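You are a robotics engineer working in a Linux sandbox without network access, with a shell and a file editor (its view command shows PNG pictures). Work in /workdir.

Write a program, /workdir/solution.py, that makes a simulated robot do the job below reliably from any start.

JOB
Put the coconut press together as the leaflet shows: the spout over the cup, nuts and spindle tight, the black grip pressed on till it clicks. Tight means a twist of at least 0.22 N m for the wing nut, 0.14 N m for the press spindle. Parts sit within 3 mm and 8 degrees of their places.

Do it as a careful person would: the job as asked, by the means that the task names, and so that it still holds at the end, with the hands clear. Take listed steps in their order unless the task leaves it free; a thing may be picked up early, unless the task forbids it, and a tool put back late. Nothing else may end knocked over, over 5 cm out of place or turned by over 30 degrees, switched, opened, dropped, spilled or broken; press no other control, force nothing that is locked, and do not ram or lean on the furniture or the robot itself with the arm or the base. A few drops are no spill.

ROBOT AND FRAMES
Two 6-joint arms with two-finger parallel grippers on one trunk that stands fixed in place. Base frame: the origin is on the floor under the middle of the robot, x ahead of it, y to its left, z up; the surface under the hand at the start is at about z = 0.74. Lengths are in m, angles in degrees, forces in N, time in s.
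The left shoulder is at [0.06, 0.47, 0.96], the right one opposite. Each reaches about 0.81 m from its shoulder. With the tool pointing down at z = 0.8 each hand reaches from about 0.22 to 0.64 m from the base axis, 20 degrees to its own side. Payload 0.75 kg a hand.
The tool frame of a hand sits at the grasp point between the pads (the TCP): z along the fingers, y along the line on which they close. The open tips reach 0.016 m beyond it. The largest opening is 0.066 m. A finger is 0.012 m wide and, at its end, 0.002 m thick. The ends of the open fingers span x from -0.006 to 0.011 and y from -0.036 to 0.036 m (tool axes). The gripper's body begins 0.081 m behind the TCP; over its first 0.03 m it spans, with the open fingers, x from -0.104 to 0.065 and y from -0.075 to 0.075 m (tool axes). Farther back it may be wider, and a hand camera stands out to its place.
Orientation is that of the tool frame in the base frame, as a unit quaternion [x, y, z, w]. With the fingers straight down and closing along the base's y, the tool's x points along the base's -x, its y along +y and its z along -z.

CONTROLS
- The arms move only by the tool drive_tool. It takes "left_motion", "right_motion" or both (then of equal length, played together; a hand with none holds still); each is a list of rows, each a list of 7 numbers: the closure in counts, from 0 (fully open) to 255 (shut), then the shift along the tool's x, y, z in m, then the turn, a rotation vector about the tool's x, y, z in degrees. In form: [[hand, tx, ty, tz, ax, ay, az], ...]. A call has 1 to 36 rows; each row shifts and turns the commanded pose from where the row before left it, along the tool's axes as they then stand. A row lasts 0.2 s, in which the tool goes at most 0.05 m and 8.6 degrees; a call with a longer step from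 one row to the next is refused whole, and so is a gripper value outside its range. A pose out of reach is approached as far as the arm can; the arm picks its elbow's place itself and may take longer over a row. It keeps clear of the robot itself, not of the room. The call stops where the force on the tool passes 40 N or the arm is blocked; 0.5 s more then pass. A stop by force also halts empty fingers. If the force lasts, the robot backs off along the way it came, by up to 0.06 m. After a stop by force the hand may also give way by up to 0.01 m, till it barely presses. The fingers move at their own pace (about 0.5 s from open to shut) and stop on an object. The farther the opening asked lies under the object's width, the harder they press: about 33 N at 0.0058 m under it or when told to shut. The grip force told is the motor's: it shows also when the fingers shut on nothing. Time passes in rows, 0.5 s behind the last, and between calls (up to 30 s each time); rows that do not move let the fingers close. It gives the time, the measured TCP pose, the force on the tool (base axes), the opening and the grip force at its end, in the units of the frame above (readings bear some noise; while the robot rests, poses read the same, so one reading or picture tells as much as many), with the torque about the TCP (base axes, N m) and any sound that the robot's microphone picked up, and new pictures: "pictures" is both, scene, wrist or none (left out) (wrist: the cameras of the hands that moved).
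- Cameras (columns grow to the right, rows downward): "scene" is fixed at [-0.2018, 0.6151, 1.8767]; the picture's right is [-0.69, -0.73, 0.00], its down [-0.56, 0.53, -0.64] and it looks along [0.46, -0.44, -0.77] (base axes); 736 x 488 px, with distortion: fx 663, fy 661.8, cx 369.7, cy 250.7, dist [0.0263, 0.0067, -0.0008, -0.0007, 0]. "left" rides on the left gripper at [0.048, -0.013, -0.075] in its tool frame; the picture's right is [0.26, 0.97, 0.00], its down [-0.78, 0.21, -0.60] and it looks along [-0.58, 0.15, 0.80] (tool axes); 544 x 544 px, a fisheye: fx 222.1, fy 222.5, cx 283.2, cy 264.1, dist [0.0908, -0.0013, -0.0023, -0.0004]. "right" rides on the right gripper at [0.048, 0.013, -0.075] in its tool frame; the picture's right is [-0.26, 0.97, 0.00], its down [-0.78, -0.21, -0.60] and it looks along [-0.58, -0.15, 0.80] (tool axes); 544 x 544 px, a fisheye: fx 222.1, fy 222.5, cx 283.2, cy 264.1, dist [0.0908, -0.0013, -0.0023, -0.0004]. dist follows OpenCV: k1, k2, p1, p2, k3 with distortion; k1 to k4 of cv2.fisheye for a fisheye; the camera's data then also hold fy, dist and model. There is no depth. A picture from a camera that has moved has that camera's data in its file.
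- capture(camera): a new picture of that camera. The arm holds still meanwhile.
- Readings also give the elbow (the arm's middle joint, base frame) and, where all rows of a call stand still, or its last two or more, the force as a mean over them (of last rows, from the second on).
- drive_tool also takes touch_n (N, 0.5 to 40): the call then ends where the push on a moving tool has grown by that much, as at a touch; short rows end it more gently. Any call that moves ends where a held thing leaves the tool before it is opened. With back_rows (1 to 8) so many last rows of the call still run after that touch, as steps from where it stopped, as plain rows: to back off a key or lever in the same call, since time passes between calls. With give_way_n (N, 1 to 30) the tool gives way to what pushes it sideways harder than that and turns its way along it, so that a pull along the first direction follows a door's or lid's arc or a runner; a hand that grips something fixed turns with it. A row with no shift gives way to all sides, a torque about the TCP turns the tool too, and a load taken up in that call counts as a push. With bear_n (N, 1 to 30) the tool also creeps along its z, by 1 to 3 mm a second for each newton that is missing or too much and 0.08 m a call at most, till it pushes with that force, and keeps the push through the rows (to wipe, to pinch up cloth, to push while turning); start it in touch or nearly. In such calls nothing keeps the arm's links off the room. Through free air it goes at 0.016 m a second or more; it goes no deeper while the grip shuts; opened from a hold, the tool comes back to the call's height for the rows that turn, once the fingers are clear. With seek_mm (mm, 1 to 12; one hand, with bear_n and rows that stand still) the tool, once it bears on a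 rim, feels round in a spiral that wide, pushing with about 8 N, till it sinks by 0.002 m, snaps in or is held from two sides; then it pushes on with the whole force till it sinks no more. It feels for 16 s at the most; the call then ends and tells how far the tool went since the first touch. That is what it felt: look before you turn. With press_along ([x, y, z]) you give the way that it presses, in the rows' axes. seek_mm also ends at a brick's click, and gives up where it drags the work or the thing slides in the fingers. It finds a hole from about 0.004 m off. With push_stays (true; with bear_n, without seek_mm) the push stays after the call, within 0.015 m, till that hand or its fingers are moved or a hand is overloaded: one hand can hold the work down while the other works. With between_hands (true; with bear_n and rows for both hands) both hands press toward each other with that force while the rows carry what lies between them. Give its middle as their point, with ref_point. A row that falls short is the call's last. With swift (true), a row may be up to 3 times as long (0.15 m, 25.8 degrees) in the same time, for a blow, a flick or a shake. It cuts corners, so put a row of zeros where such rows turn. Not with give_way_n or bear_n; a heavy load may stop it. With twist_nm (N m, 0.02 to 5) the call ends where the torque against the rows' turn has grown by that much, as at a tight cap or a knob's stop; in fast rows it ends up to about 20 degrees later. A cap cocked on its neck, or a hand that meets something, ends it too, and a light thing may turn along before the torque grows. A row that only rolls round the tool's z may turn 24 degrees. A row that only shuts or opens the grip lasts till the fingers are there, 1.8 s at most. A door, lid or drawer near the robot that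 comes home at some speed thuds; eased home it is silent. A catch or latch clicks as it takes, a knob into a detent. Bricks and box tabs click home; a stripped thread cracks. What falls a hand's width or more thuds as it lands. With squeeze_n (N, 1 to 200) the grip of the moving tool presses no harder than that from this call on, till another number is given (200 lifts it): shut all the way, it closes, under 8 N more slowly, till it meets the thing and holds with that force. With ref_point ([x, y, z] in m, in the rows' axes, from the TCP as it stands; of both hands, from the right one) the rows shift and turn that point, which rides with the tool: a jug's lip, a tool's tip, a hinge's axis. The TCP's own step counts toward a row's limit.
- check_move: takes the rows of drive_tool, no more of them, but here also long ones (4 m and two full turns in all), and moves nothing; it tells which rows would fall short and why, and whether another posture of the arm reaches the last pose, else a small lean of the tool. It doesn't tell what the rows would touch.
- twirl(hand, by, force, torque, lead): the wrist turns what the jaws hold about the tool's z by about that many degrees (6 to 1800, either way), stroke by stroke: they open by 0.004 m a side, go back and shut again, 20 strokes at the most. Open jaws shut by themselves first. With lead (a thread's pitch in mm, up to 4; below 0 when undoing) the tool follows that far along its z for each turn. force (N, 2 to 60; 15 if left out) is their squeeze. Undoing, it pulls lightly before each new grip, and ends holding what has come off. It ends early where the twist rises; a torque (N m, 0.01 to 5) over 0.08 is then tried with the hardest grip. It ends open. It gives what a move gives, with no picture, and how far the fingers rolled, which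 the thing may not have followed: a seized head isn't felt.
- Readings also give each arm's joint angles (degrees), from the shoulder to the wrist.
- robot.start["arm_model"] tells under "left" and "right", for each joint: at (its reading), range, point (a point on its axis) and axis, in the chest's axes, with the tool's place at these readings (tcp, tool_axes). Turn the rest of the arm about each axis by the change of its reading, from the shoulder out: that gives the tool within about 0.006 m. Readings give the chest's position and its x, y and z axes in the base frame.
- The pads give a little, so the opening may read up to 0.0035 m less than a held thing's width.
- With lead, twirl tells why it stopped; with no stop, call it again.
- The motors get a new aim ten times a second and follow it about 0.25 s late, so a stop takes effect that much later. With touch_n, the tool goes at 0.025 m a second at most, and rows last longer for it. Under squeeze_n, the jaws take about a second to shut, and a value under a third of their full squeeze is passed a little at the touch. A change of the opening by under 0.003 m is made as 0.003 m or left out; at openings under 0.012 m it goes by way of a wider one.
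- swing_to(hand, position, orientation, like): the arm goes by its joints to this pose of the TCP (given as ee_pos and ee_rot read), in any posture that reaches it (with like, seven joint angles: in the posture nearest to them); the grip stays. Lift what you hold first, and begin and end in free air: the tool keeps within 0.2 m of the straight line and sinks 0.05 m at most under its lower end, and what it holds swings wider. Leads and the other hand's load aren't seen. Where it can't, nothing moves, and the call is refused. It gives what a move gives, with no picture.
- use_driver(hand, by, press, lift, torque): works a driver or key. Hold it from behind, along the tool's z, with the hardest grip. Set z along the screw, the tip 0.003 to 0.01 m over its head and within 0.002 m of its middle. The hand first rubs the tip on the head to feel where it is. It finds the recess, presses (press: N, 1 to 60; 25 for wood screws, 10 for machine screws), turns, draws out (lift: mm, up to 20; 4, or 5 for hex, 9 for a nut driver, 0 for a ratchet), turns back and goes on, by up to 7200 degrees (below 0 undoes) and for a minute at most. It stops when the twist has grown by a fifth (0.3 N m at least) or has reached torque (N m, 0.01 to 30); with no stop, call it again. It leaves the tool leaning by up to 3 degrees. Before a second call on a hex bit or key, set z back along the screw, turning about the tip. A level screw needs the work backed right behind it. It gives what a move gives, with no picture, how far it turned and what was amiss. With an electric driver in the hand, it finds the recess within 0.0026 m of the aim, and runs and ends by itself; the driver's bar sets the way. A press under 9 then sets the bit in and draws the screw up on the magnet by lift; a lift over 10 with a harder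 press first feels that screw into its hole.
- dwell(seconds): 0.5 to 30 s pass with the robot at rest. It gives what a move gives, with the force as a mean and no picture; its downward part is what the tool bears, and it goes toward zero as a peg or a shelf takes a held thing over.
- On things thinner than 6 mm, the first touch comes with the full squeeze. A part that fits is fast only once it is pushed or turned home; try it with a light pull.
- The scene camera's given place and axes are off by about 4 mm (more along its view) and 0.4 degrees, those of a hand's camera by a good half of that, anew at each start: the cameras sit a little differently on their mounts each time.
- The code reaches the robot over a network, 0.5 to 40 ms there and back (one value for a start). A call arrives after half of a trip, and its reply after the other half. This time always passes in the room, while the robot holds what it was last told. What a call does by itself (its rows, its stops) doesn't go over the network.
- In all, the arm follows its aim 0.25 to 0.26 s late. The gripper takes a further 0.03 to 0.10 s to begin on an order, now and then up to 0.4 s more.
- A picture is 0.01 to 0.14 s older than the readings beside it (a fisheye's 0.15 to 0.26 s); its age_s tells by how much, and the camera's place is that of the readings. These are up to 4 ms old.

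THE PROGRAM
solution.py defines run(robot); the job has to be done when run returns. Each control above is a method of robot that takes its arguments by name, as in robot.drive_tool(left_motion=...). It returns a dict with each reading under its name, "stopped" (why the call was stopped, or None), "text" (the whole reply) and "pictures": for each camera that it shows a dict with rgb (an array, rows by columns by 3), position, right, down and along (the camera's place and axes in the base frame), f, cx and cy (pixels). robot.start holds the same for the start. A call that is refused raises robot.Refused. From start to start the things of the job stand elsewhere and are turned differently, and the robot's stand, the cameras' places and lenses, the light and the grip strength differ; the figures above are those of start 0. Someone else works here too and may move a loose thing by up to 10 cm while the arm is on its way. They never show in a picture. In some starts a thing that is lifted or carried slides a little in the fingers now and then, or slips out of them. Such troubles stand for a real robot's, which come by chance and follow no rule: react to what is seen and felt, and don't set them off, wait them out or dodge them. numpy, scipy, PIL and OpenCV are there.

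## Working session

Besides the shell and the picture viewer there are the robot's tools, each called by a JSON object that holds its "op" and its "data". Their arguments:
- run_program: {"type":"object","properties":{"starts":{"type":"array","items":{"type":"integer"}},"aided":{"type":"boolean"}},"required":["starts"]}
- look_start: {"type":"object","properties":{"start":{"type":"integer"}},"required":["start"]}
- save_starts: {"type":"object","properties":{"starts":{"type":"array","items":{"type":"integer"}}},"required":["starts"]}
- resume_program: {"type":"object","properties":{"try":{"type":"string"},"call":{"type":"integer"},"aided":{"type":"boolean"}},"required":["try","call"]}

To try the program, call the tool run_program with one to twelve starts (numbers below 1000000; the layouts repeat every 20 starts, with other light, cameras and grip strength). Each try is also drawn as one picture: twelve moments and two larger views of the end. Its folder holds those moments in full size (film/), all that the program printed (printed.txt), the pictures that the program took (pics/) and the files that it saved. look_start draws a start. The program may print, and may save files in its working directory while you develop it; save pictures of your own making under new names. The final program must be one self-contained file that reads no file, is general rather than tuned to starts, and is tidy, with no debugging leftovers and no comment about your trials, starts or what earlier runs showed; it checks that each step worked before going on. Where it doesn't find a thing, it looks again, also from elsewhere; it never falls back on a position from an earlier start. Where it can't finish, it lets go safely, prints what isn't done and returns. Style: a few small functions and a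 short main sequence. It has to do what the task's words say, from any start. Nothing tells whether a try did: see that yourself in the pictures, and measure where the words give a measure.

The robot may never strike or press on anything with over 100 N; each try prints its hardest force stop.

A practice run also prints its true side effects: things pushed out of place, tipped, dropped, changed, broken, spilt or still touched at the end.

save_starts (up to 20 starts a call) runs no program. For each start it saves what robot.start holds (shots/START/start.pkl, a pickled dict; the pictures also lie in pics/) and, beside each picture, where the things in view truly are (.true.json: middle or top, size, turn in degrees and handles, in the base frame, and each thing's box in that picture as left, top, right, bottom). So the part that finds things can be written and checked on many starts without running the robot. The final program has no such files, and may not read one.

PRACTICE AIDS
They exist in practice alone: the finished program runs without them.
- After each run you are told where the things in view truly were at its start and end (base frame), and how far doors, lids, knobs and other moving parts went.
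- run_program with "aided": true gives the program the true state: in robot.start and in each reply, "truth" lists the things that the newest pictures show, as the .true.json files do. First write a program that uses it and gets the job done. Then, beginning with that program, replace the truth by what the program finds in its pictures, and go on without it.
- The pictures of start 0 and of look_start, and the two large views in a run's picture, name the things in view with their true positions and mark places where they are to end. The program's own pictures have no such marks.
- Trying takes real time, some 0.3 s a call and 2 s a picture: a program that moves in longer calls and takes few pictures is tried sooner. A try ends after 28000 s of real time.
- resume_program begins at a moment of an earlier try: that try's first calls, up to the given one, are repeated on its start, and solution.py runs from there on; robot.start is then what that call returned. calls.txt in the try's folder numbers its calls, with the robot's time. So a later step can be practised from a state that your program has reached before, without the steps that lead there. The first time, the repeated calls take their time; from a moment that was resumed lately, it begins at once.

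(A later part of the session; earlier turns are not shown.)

{"op": "run_program", "data": {"starts": [9,8,2,4,16], "aided": true}}

```text
start 9: the program ran to its end; ended at 192 s after 83 calls; force stops 1, the hardest at 46 N; side effects: press frame is still touched; picture: runs/007_start9/film.png
truly, at the start (base frame, m): press frame middle [0.527, 0.025, 0.842], turned -103.0 degrees; milk cup middle [0.326, 0.244, 0.764], turned -93.0 degrees; milk strainer middle [0.342, 0.358, 0.755], turned -93.0 degrees; drip pan middle [0.509, 0.351, 0.757], turned -93.0 degrees; press basket middle [0.53, 0.225, 0.778], turned -93.0 degrees; plunger middle [0.429, 0.235, 0.762], turned -93.0 degrees; post spacer middle [0.494, -0.174, 0.763], turned -85.0 degrees; post spacer middle [0.499, -0.228, 0.763], turned -85.0 degrees; cross bar middle [0.576, -0.252, 0.75], turned -85.0 degrees; thick washer middle [0.425, -0.18, 0.757], turned -85.0 degrees; thick washer middle [0.429, -0.234, 0.757], turned -85.0 degrees; wing nut middle [0.35, -0.191, 0.754], turned -85.0 degrees; wing nut middle [0.357, -0.263, 0.754], turned -85.0 degrees; press spindle middle [0.507, -0.318, 0.776], turned -85.0 degrees; star grip middle [0.413, -0.336, 0.757], turned -85.0 degrees; fittings tray middle [0.467, -0.261, 0.755], turned -85.0 degrees
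truly, at the end (base frame, m): press frame middle [0.293, -0.066, 0.852], turned -156.0 degrees; milk cup middle [0.326, 0.244, 0.764], turned -93.0 degrees; drip pan middle [0.509, 0.351, 0.757], turned -93.0 degrees; press basket middle [0.53, 0.225, 0.778], turned -93.0 degrees; plunger middle [0.429, 0.235, 0.762], turned -93.0 degrees; post spacer middle [0.496, -0.182, 0.763], turned -82.0 degrees; post spacer middle [0.504, -0.236, 0.763], turned -82.0 degrees; cross bar middle [0.583, -0.255, 0.75], turned -82.0 degrees; thick washer middle [0.427, -0.192, 0.757], turned -82.0 degrees; thick washer middle [0.435, -0.246, 0.757], turned -82.0 degrees; wing nut middle [0.354, -0.207, 0.754], turned -82.0 degrees; wing nut middle [0.364, -0.279, 0.754], turned -82.0 degrees; press spindle middle [0.517, -0.326, 0.776], turned -82.0 degrees; star grip middle [0.424, -0.349, 0.757], turned -82.0 degrees; fittings tray middle [0.474, -0.271, 0.755], turned -82.0 degrees; basket tray middle [0.434, 0.303, 0.748], turned -93.0 degrees
0899)] right 5 0.0
     #66 sees frame True 0.69/1.00 moved [1.47 0.84 0.06] own [ 0.    8.69  0.04  0.   -0.02 25.49]
     #68 sees frame True 0.65/0.82 moved [0.56 2.15 0.09] own [-0.54  6.54  0.13  0.   -0.03 25.62]
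     #70 sees frame True 0.59/0.68 moved [ 0.38  0.29 -0.06] own [-0.91  6.24  0.07 -0.   -0.04 25.58]
#76 holds pedestal: frame [324.73 -29.2 ] -154.9 | tcp [337.44 -50.8  796.79] gap 59.7 F [-0.8 -0.8  5. ] T [0.25 0.45 0.05] aim-q [-0.14  0.03  0.98 -0.39 -0.67  0.33]
#78 dragged: frame [324.73 -29.2 ] -154.9 | tcp [333.6  -46.9  795.38] gap 29.7 F [ 8.5 10.2 -1.8] T [ 0.   -2.11  0.68] aim-q [-0.03 -1.73  1.16  1.85  0.88  3.71] miss [11.3  -0.19 -1.34] [ 1.37 -2.   -4.6 ]
#79 dragged: frame [324.73 -29.2 ] -154.9 | tcp [329.28 -50.79 797.83] gap 29.2 F [10.5  9.9 -2.4] T [-0.08 -2.35  0.81] aim-q [ 0.63 -1.43  0.84  2.62  1.29  4.57] miss [ 6.97 -4.09  1.1 ] [ 0.5  -0.58 -0.59]
#80 relaxed: frame [324.73 -29.2 ] -154.9 | tcp [331.49 -48.6  796.48] gap 21.1 F [0.7 4.8 4.5] T [ 0.11 -2.17 -0.12] aim-q [-0.47  0.01  0.7   0.84  0.71 -0.09] miss [ 9.19 -1.89 -0.25] [ 1.12 -1.93 -1.15]
     #82 sees frame False 0.07/0.62 moved [0. 0. 0.] own [0. 0. 0. 0. 0. 0.]
#82 opened: frame [330.87 -23.39] -178.8 | tcp [316.28 -36.58 796.1 ] gap 65.1 F [-5.9  2.2 -3.2] T [ 0.76 -1.47  0.01] aim-q [-2.56 -0.13  0.88  0.54  1.17 -0.18]
   #83 drive_tool: stopped in row 6 (right hand): the force on the tool passed its limit at 46 N (the readings are from after the stop); the commanded pose is now the measured one stops so far: 1, the hardest at 46 N / stopped in row 6 (right hand): the force on the tool passed its limit at 46 N (the readings are from after the stop); the commanded pose is now the measured one
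Traceback (most recent call last):
  File "solution.py", line 1215, in run
    _plain_run(SPY)
    ~~~~~~~~~~^^^^^
  File "solution.py", line 1103, in run
    draw_frame_near(bench)
    ~~~~~~~~~~~~~~~^^^^^^^
  File "solution.py", line 1085, in draw_frame_near
    drag_frame(bench, arm, hold, path)
    ~~~~~~~~~~^^^^^^^^^^^^^^^^^^^^^^^^
  File "solution.py", line 1064, in drag_frame
    arm.move(T, 0.02)
    ~~~~~~~~^^^^^^^^^
  File "solution.py", line 709, in move
    raise Trouble(f"the {self.side} hand was stopped: {stopped}")
<run_path>.Trouble: the right hand was stopped: stopped in row 6 (right hand): the force on the tool passed its limit at 46 N (the readings are from after the stop); the commanded pose is now the measured one
calls 83 cpu 12

start 8: the program ran to its end; ended at 210 s after 93 calls; force stops 0; side effects: none; picture: runs/007_start8/film.png
truly, at the start (base frame, m): press frame middle [0.475, -0.111, 0.842], turned -17.0 degrees; milk cup middle [0.359, 0.11, 0.764], turned -82.0 degrees; milk strainer middle [0.354, 0.225, 0.755], turned -82.0 degrees; drip pan middle [0.519, 0.249, 0.757], turned -82.0 degrees; press basket middle [0.563, 0.13, 0.778], turned -82.0 degrees; plunger middle [0.461, 0.121, 0.762], turned -82.0 degrees; post spacer middle [0.504, -0.302, 0.763], turned -91.0 degrees; post spacer middle [0.503, -0.357, 0.763], turned -91.0 degrees; cross bar middle [0.578, -0.388, 0.75], turned -91.0 degrees; thick washer middle [0.434, -0.301, 0.757], turned -91.0 degrees; thick washer middle [0.433, -0.356, 0.757], turned -91.0 degrees; wing nut middle [0.359, -0.305, 0.754], turned -91.0 degrees; wing nut middle [0.358, -0.377, 0.754], turned -91.0 degrees; press spindle middle [0.502, -0.447, 0.776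], turned -91.0 degrees; star grip middle [0.407, -0.456, 0.757], turned -91.0 degrees; fittings tray middle [0.468, -0.387, 0.755], turned -91.0 degrees
truly, at the end (base frame, m): press frame middle [0.315, -0.05, 0.842], turned -170.0 degrees; milk cup middle [0.393, 0.127, 0.764], turned -81.0 degrees; milk strainer middle [0.386, 0.242, 0.755], turned -81.0 degrees; drip pan middle [0.551, 0.269, 0.757], turned -81.0 degrees; press basket middle [0.597, 0.151, 0.778], turned -82.0 degrees; plunger middle [0.495, 0.139, 0.762], turned -82.0 degrees; post spacer middle [0.504, -0.302, 0.763], turned -91.0 degrees; post spacer middle [0.503, -0.357, 0.763], turned -91.0 degrees; cross bar middle [0.578, -0.388, 0.75], turned -91.0 degrees; thick washer middle [0.434, -0.301, 0.757], turned -91.0 degrees; thick washer middle [0.433, -0.356, 0.757], turned -91.0 degrees; wing nut middle [0.359, -0.305, 0.754], turned -91.0 degrees; wing nut middle [0.358, -0.377, 0.754], turned -91.0 degrees; press spindle middle [0.502, -0.447, 0.776], turned -91.0 degrees; star grip middle [0.407, -0.456, 0.757], turned -91.0 degrees; basket tray middle [0.487, 0.207, 0.748], turned -82.0 degrees
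047)] right 2 0.0
   #74 drive_tool: None stops so far: 1
   #75 drive_tool: None stops so far: 1
   #76 drive_tool: None stops so far: 1
   #77 drive_tool: None stops so far: 1
     #77 sees frame True 0.74/1.00 moved [-0.05  0.2  -0.11] own [-0.12 -1.06 -0.14 -0.   -0.01  9.97]
   #78 drive_tool: None stops so far: 1
   #79 drive_tool: None stops so far: 1
     #79 sees frame True 0.67/0.81 moved [0.13 0.97 0.03] own [-0.23 -2.03 -0.11  0.   -0.02 10.12]
   #80 drive_tool: None stops so far: 1
   #81 drive_tool: None stops so far: 1
     #81 sees frame True 0.63/0.69 moved [-0.12  0.11  0.02] own [-0.11 -2.14 -0.09 -0.02 -0.03  9.97]
   #82 drive_tool: None stops so far: 1
   #83 drive_tool: None stops so far: 1
#83 holds pedestal: frame [338.72 -59.75] -171.6 | tcp [343.08 -85.38 795.18] gap 59.7 F [-1.8 -1.3  4.6] T [ 0.28  0.11 -0.08] aim-q [-0.21  0.42  0.57  0.09 -0.34  0.01]
   #84 drive_tool: None stops so far: 1
#84 dragged: frame [338.72 -59.75] -171.6 | tcp [341.49 -86.25 795.74] gap 59.7 F [ 5.6  3.5 -2.6] T [0.12 0.03 0.88] aim-q [ 0.85 -1.05  0.73  1.08  0.2   6.47] miss [10.97 -4.37  0.46] [ 0.85 -0.9  -5.85]
   #85 drive_tool: None stops so far: 1
#85 dragged: frame [338.72 -59.75] -171.6 | tcp [336.52 -88.31 795.63] gap 59.1 F [ 5.9  0.9 -7.3] T [ 0.04 -0.19  0.56] aim-q [ 1.75 -0.87  0.43  1.5   0.24  4.09] miss [ 6.   -6.44  0.35] [0.4  0.1  3.04]
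   #86 drive_tool: None stops so far: 1
#86 relaxed: frame [338.72 -59.75] -171.6 | tcp [336.51 -88.41 795.33] gap 59.1 F [-0.4  1.7  1.7] T [ 0.26  0.3  -0.05] aim-q [-0.2   0.49  0.36  0.06 -0.04 -0.1 ] miss [ 5.99 -6.54  0.05] [ 0.33 -0.04  3.18]
   #87 drive_tool: None stops so far: 1
   #88 drive_tool: None stops so far: 1
     #88 sees frame True 0.56/0.50 moved [-0.38  1.62  0.02] own [ 0.47 -1.6   0.02 -0.01  0.    9.78]
#88 opened: frame [337.27 -61.06] -173.4 | tcp [337.84 -90.17 795.14] gap 66.0 F [-0.5  0.1 -0.2] T [ 0.05 -0.01 -0.01] aim-q [-0.09  0.48  0.35  0.17 -0.1   0.44]
   #89 drive_tool: None stops so far: 1
   #90 drive_tool: None stops so far: 1
   #91 drive_tool: None stops so far: 1
     #91 sees frame True 0.73/1.00 moved [ 0.37 -0.52 -0.07] own [ 0.07 -1.1  -0.05 -0.01  0.    9.7 ]
#91 after drag: frame [337.64 -61.57] -173.5 | tcp [340.89 -87.03 981.11] gap 66.0 F [ 1.4  1.3 -1.2] T [ 0.06 -0.03 -0.01] aim-q [-0.12 -1.   -0.25  0.34  0.08  0.36]
   #92 drive_tool: None stops so far: 1
   #93 drive_tool: None stops so far: 1
CHECKPOINT drawn 93 t=210
calls 93 cpu 14

start 2: the program ran to its end; ended at 296 s after 120 calls; force stops 0; side effects: none; picture: runs/007_start2/film.png
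truly, at the start (base frame, m): press frame middle [0.495, -0.08, 0.842], turned -21.0 degrees; milk cup middle [0.352, 0.203, 0.764], turned -89.0 degrees; milk strainer middle [0.361, 0.318, 0.755], turned -89.0 degrees; drip pan middle [0.528, 0.321, 0.757], turned -89.0 degrees; press basket middle [0.557, 0.198, 0.778], turned -89.0 degrees; plunger middle [0.455, 0.201, 0.762], turned -89.0 degrees; post spacer middle [0.489, -0.272, 0.763], turned -89.0 degrees; post spacer middle [0.49, -0.327, 0.763], turned -89.0 degrees; cross bar middle [0.565, -0.356, 0.75], turned -89.0 degrees; thick washer middle [0.419, -0.273, 0.757], turned -89.0 degrees; thick washer middle [0.42, -0.328, 0.757], turned -89.0 degrees; wing nut middle [0.344, -0.28, 0.754], turned -89.0 degrees; wing nut middle [0.345, -0.352, 0.754], turned -89.0 degrees; press spindle middle [0.492, -0.417, 0.776], turned -89.0 degrees; star grip middle [0.397, -0.429, 0.757], turned -89.0 degrees; fittings tray middle [0.455, -0.358, 0.755], turned -89.0 degrees
truly, at the end (base frame, m): press frame middle [0.376, -0.043, 0.842], turned 114.0 degrees; milk cup middle [0.352, 0.203, 0.764], turned -89.0 degrees; milk strainer middle [0.361, 0.318, 0.755], turned -89.0 degrees; drip pan middle [0.528, 0.321, 0.757], turned -89.0 degrees; press basket middle [0.557, 0.198, 0.778], turned -89.0 degrees; plunger middle [0.455, 0.201, 0.762], turned -89.0 degrees; post spacer middle [0.489, -0.283, 0.763], turned -87.0 degrees; post spacer middle [0.492, -0.338, 0.763], turned -87.0 degrees; cross bar middle [0.569, -0.364, 0.75], turned -87.0 degrees; thick washer middle [0.42, -0.287, 0.757], turned -87.0 degrees; thick washer middle [0.423, -0.342, 0.757], turned -87.0 degrees; wing nut middle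 [0.345, -0.296, 0.754], turned -87.0 degrees; basket tray middle [0.457, 0.269, 0.748], turned -89.0 degrees
   #106 drive_tool: None stops so far: 8
     #106 sees frame True 0.63/0.70 moved [-0.01 -0.05 -0.02] own [-16.54   6.34  -0.08  -0.02  -0.03 -29.95]
   #107 drive_tool: None stops so far: 8
   #108 drive_tool: None stops so far: 8
#108 holds pedestal: frame [373.77 -51.73] 102.2 | tcp [348.17 -58.78 794.8 ] gap 59.8 F [0.9 0.9 0.1] T [ 0.32 -0.26  0.  ] aim-q [-0.08  0.51  0.3  -0.    0.47 -0.38]
   #109 drive_tool: None stops so far: 8
   #110 drive_tool: None stops so far: 8
#110 dragged: frame [373.77 -51.73] 102.2 | tcp [346.98 -50.67 792.76] gap 59.3 F [7.3 6.3 0.7] T [-1.15  1.03 -0.52] aim-q [ 1.63 -1.19  0.67 -0.21 -0.1  -3.58] miss [ 9.   -7.   -2.13] [0.26 0.61 5.21]
   #111 drive_tool: None stops so far: 8
#111 dragged: frame [373.77 -51.73] 102.2 | tcp [346.11 -50.38 792.95] gap 59.3 F [ 7.   2.5 -3.7] T [-0.02  1.28 -1.  ] aim-q [ 2.87 -1.48  0.8  -0.5  -0.42 -6.9 ] miss [ 8.13 -6.71 -1.94] [0.28 0.4  4.64]
   #112 drive_tool: None stops so far: 8
#112 relaxed: frame [373.77 -51.73] 102.2 | tcp [346.   -50.58 792.75] gap 59.3 F [4.5 4.5 1.9] T [-0.79  0.85 -0.02] aim-q [-0.04  0.49  0.3  -0.11  0.43 -0.28] miss [ 8.02 -6.91 -2.14] [0.27 0.51 4.63]
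   #113 drive_tool: None stops so far: 8
   #114 drive_tool: None stops so far: 8
     #114 sees frame False 0.12/0.56 moved [0. 0. 0.] own [0. 0. 0. 0. 0. 0.]
#114 opened: frame [359.4  -28.26] 145.4 | tcp [346.3  -51.37 792.86] gap 66.0 F [-2.4 -1.1 -0.5] T [ 0.07 -0.08 -0.03] aim-q [ 0.07  0.55  0.21 -0.22  0.4  -0.56]
   #115 drive_tool: None stops so far: 8
   #116 drive_tool: None stops so far: 8
   #117 drive_tool: None stops so far: 8
     #117 sees frame False 0.12/0.99 moved [0. 0. 0.] own [0. 0. 0. 0. 0. 0.]
   #118 drive_tool: None stops so far: 8
   #119 drive_tool: None stops so far: 8
   #120 drive_tool: None stops so far: 8
     #120 sees frame True 0.72/1.00 moved [ 0.27  0.44 -0.01] own [-17.05  -1.52  -0.04   0.     0.01 -30.11]
#120 after drag: frame [374.29 -36.7 ] 115.3 | tcp [ 339.33  -48.41 1050.25] gap 66.0 F [3.4 3.8 1.3] T [-0.05  0.07 -0.01] aim-q [ 0.04 -0.75 -0.39  0.02  0.34 -0.66]
Traceback (most recent call last):
  File "solution.py", line 1215, in run
    _plain_run(SPY)
    ~~~~~~~~~~^^^^^
  File "solution.py", line 1103, in run
    draw_frame_near(bench)
    ~~~~~~~~~~~~~~~^^^^^^^
  File "solution.py", line 1092, in draw_frame_near
    raise Trouble("the frame does not come within reach")
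<run_path>.Trouble: the frame does not come within reach
calls 120 cpu 21

start 4: the program ran to its end; ended at 129 s after 57 calls; force stops 0; side effects: none; picture: runs/007_start4/film.png
truly, at the start (base frame, m): press frame middle [0.506, -0.003, 0.842], turned -165.0 degrees; milk cup middle [0.335, 0.28, 0.764], turned -94.0 degrees; milk strainer middle [0.353, 0.394, 0.755], turned -94.0 degrees; drip pan middle [0.52, 0.384, 0.757], turned -94.0 degrees; press basket middle [0.539, 0.258, 0.778], turned -94.0 degrees; plunger middle [0.437, 0.27, 0.762], turned -94.0 degrees; post spacer middle [0.507, -0.187, 0.763], turned -89.0 degrees; post spacer middle [0.508, -0.242, 0.763], turned -89.0 degrees; cross bar middle [0.584, -0.27, 0.75], turned -89.0 degrees; thick washer middle [0.437, -0.188, 0.757], turned -89.0 degrees; thick washer middle [0.438, -0.243, 0.757], turned -89.0 degrees; wing nut middle [0.362, -0.195, 0.754], turned -89.0 degrees; wing nut middle [0.364, -0.267, 0.754], turned -89.0 degrees; press spindle middle [0.51, -0.332, 0.776], turned -89.0 degrees; star grip middle [0.415, -0.344, 0.757], turned -89.0 degrees; fittings tray middle [0.474, -0.273, 0.755], turned -89.0 degrees
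truly, at the end (base frame, m): press frame middle [0.327, -0.027, 0.842], turned -176.0 degrees; milk cup middle [0.335, 0.28, 0.764], turned -94.0 degrees; milk strainer middle [0.353, 0.394, 0.755], turned -94.0 degrees; drip pan middle [0.52, 0.384, 0.757], turned -94.0 degrees; press basket middle [0.539, 0.258, 0.778], turned -94.0 degrees; plunger middle [0.437, 0.27, 0.762], turned -94.0 degrees; post spacer middle [0.507, -0.187, 0.763], turned -89.0 degrees; post spacer middle [0.508, -0.242, 0.763], turned -89.0 degrees; cross bar middle [0.584, -0.27, 0.75], turned -89.0 degrees; thick washer middle [0.437, -0.188, 0.757], turned -89.0 degrees; thick washer middle [0.438, -0.243, 0.757], turned -89.0 degrees; wing nut middle [0.362, -0.195, 0.754], turned -89.0 degrees; wing nut middle [0.364, -0.267, 0.754], turned -89.0 degrees; press spindle middle [0.51, -0.332, 0.776], turned -89.0 degrees; star grip middle [0.415, -0.344, 0.757], turned -89.0 degrees; basket tray middle [0.444, 0.337, 0.748], turned -94.0 degrees
: frame [504.09  -5.9 ] -164.5 | tcp [336.25 -43.65 793.19] gap 59.0 F [ 2.  -1.9  2.6] T [-0.1   0.39 -0.39] aim-q [ 0.05 -0.08  0.51 -1.03 -0.52  0.96] miss [17.39  5.81 -1.66] [ 2.19  0.18 -1.23]
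     #33 sees frame True 0.53/0.41 moved [-2.19  3.01  0.  ] own [ 2.06 -3.09  0.   -0.   -0.01  4.99]
#33 opened: frame [335.06 -16.1 ] -172.7 | tcp [337.46 -43.93 792.95] gap 66.0 F [-0.4 -0.4  0.5] T [-0.01  0.05 -0.06] aim-q [ 0.05 -0.09  0.5  -1.57 -0.5   1.6 ]
     #36 sees frame True 0.60/0.85 moved [ 0.81 -1.53 -0.07] own [ 1.31 -1.53 -0.06  0.01 -0.    5.14]
#36 after drag: frame [335.87 -17.62] -172.5 | tcp [328.02   6.58 978.21] gap 66.0 F [ 0.3 -0.5 -2.9] T [-0.08 -0.04  0.06] aim-q [ 0.03 -0.85 -0.48 -0.03  0.08  0.11]
drag [np.float64(1.0316812349922702), np.float64(1.0316812349922702)] right 2 0.0
     #41 sees frame True 0.72/1.00 moved [1.19 1.78 0.07] own [ 0.05 -3.27  0.    0.01 -0.01  4.68]
     #43 sees frame True 0.67/0.84 moved [0.38 1.51 0.04] own [-0.39 -4.76  0.05  0.01 -0.01  4.81]
     #45 sees frame True 0.61/0.71 moved [ 0.2   0.17 -0.04] own [-0.6  -4.93  0.01  0.   -0.02  4.86]
#47 holds pedestal: frame [337.64 -14.16] -172.8 | tcp [339.69 -40.84 792.65] gap 59.7 F [-1.7 -0.4  5.1] T [ 0.32  0.34 -0.06] aim-q [-0.53  0.16  0.42  0.1   0.01 -0.41]
#48 dragged: frame [337.64 -14.16] -172.8 | tcp [329.07 -53.39 792.62] gap 59.7 F [ 9.  11.4 -6. ] T [-0.41 -0.36  0.12] aim-q [ 0.67 -1.31  1.02  0.84  0.5   1.21] miss [10.39 -1.88 -0.02] [ 0.03 -1.05 -0.87]
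#49 dragged: frame [337.64 -14.16] -172.8 | tcp [326.94 -55.87 792.96] gap 59.7 F [ 9.1  7.4 -7.3] T [ 0.02 -0.27  0.16] aim-q [ 1.6  -1.17  0.81  1.29  0.96  1.06] miss [ 8.26 -4.36  0.31] [ 0.23 -0.51  0.83]
#50 relaxed: frame [337.64 -14.16] -172.8 | tcp [326.94 -56.17 792.86] gap 59.5 F [-1.5  2.8 -0.5] T [-0.39 -0.3  -0.15] aim-q [-0.51  0.2   0.34  0.1   0.06 -0.4 ] miss [ 8.26 -4.66  0.21] [ 0.23 -0.51  0.84]
     #52 sees frame True 0.59/0.52 moved [-1.19  1.2   0.01] own [ 1.21 -1.18  0.01 -0.01 -0.01  4.77]
#52 opened: frame [327.95 -28.15] -176.1 | tcp [329.06 -58.66 792.59] gap 66.0 F [-1.   1.1  0.6] T [0.04 0.02 0.  ] aim-q [-0.25  0.24  0.2   0.28  0.17 -0.13]
     #55 sees frame True 0.74/1.00 moved [ 0.34 -1.57 -0.07] own [ 0.84  0.38 -0.07 -0.01 -0.01  4.81]
#55 after drag: frame [328.29 -29.72] -176.0 | tcp [328.95 -57.66 979.73] gap 66.0 F [ 0.6  0.3 -0.7] T [ 0.03 -0.02  0.01] aim-q [ 0.15 -1.38 -0.46 -0.06  0.08  0.04]
CHECKPOINT drawn 57 t=129
calls 57 cpu 8

start 16: the program ran to its end; ended at 245 s after 120 calls; force stops 0; side effects: none; picture: runs/007_start16/film.png
truly, at the start (base frame, m): press frame middle [0.426, 0.015, 0.842], turned 48.0 degrees; milk cup middle [0.32, 0.274, 0.764], turned -88.0 degrees; milk strainer middle [0.326, 0.389, 0.755], turned -88.0 degrees; drip pan middle [0.493, 0.396, 0.757], turned -88.0 degrees; press basket middle [0.525, 0.273, 0.778], turned -88.0 degrees; plunger middle [0.423, 0.274, 0.762], turned -88.0 degrees; post spacer middle [0.495, -0.195, 0.763], turned -90.0 degrees; post spacer middle [0.495, -0.25, 0.763], turned -90.0 degrees; cross bar middle [0.57, -0.28, 0.75], turned -90.0 degrees; thick washer middle [0.425, -0.195, 0.757], turned -90.0 degrees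; thick washer middle [0.425, -0.25, 0.757], turned -90.0 degrees; wing nut middle [0.35, -0.2, 0.754], turned -90.0 degrees; wing nut middle [0.35, -0.272, 0.754], turned -90.0 degrees; press spindle middle [0.495, -0.34, 0.776], turned -90.0 degrees; star grip middle [0.4, -0.35, 0.757], turned -90.0 degrees; fittings tray middle [0.46, -0.28, 0.755], turned -90.0 degrees
truly, at the end (base frame, m): press frame middle [0.321, -0.01, 0.842], turned 143.0 degrees; milk cup middle [0.32, 0.274, 0.764], turned -88.0 degrees; milk strainer middle [0.326, 0.389, 0.755], turned -88.0 degrees; drip pan middle [0.493, 0.396, 0.757], turned -88.0 degrees; press basket middle [0.525, 0.273, 0.778], turned -88.0 degrees; plunger middle [0.423, 0.274, 0.762], turned -88.0 degrees; post spacer middle [0.496, -0.196, 0.763], turned -90.0 degrees; post spacer middle [0.496, -0.251, 0.763], turned -90.0 degrees; cross bar middle [0.571, -0.281, 0.75], turned -90.0 degrees; thick washer middle [0.426, -0.196, 0.757], turned -90.0 degrees; thick washer middle [0.426, -0.251, 0.757], turned -90.0 degrees; wing nut middle [0.351, -0.201, 0.754], turned -90.0 degrees; wing nut middle [0.351, -0.273, 0.754], turned -90.0 degrees; press spindle middle [0.496, -0.341, 0.776], turned -90.0 degrees; star grip middle [0.401, -0.351, 0.757], turned -90.0 degrees; basket tray middle [0.423, 0.342, 0.748], turned -88.0 degrees
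.4  0.2  1.3] T [ 0.02 -0.01 -0.02] aim-q [-0.2   0.36  0.31 -0.06  0.04  0.03]
     #102 sees frame True 0.70/1.00 moved [-2.88 -2.31 -0.07] own [ -1.26   5.97  -0.03  -0.02   0.01 -11.3 ]
#102 after drag: frame [318.97 -16.5 ] 142.6 | tcp [305.4  -38.2  982.03] gap 65.9 F [ 0.6 -0.5 -1.3] T [ 0.06 -0.1  -0.02] aim-q [ 0.04 -1.23 -0.27  0.19 -0.26 -0.05]
drag [np.float64(1.031684252341752), np.float64(1.031684252341752)] right 2 0.0
     #106 sees frame True 0.69/1.00 moved [-0.21 -0.08 -0.03] own [ -1.11   6.14  -0.06  -0.03   0.01 -11.4 ]
     #108 sees frame True 0.60/0.82 moved [1.69 1.02 0.  ] own [ -2.17   4.48  -0.06  -0.03   0.01 -11.36]
     #110 sees frame True 0.55/0.68 moved [ 0.11 -0.06 -0.05] own [ -2.3    4.49  -0.11  -0.04   0.02 -11.35]
#112 holds pedestal: frame [320.55 -15.62] 142.6 | tcp [304.54 -37.12 795.56] gap 59.7 F [0.2 0.3 5.7] T [ 0.11  0.18 -0.01] aim-q [-0.41  0.41  0.62 -0.14 -0.3  -0.29]
#113 dragged: frame [320.55 -15.62] 142.6 | tcp [307.73 -35.66 794.81] gap 59.0 F [ -8.1 -14.1   9.2] T [ 0.45  0.09 -0.57] aim-q [ 0.49  0.76 -0.7  -0.35 -1.02 -3.89] miss [-1.29 -9.36 -0.87] [1.07 1.53 4.47]
#114 dragged: frame [320.55 -15.62] 142.6 | tcp [309.38 -34.57 793.94] gap 59.4 F [-11.4 -21.5  13.1] T [-0.13  0.34 -0.68] aim-q [ 0.96  0.91 -1.36 -0.28 -1.93 -4.6 ] miss [ 0.36 -8.26 -1.75] [1.15 0.91 1.14]
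#115 relaxed: frame [320.55 -15.62] 142.6 | tcp [309.16 -34.78 793.73] gap 59.4 F [-1.9 -1.4  8.8] T [ 0.32  0.11 -0.07] aim-q [-0.38  0.4   0.6  -0.25 -0.33 -0.09] miss [ 0.14 -8.48 -1.95] [1.13 1.03 1.03]
     #117 sees frame True 0.49/0.53 moved [ 1.28 -3.43 -0.01] own [ -2.65   2.52  -0.01  -0.01   0.01 -10.55]
#117 opened: frame [321.09 -15.3 ] 143.4 | tcp [308.61 -36.68 791.3 ] gap 65.9 F [0.2 0.7 0.9] T [-0.03  0.06 -0.02] aim-q [-0.38  0.27  0.31  0.03 -0.29 -0.23]
     #120 sees frame True 0.70/1.00 moved [-2.1  -1.9  -0.05] own [ -1.6    5.16  -0.06  -0.02   0.   -10.31]
#120 after drag: frame [318.98 -17.2 ] 143.7 | tcp [305.07 -38.57 982.15] gap 65.9 F [ 0.3 -0.9 -2.2] T [0.08 0.01 0.03] aim-q [ 0.16 -1.   -0.58  0.02 -0.   -0.07]
Traceback (most recent call last):
  File "solution.py", line 1215, in run
    _plain_run(SPY)
    ~~~~~~~~~~^^^^^
  File "solution.py", line 1103, in run
    draw_frame_near(bench)
    ~~~~~~~~~~~~~~~^^^^^^^
  File "solution.py", line 1092, in draw_frame_near
    raise Trouble("the frame does not come within reach")
<run_path>.Trouble: the frame does not come within reach
calls 120 cpu 21
```

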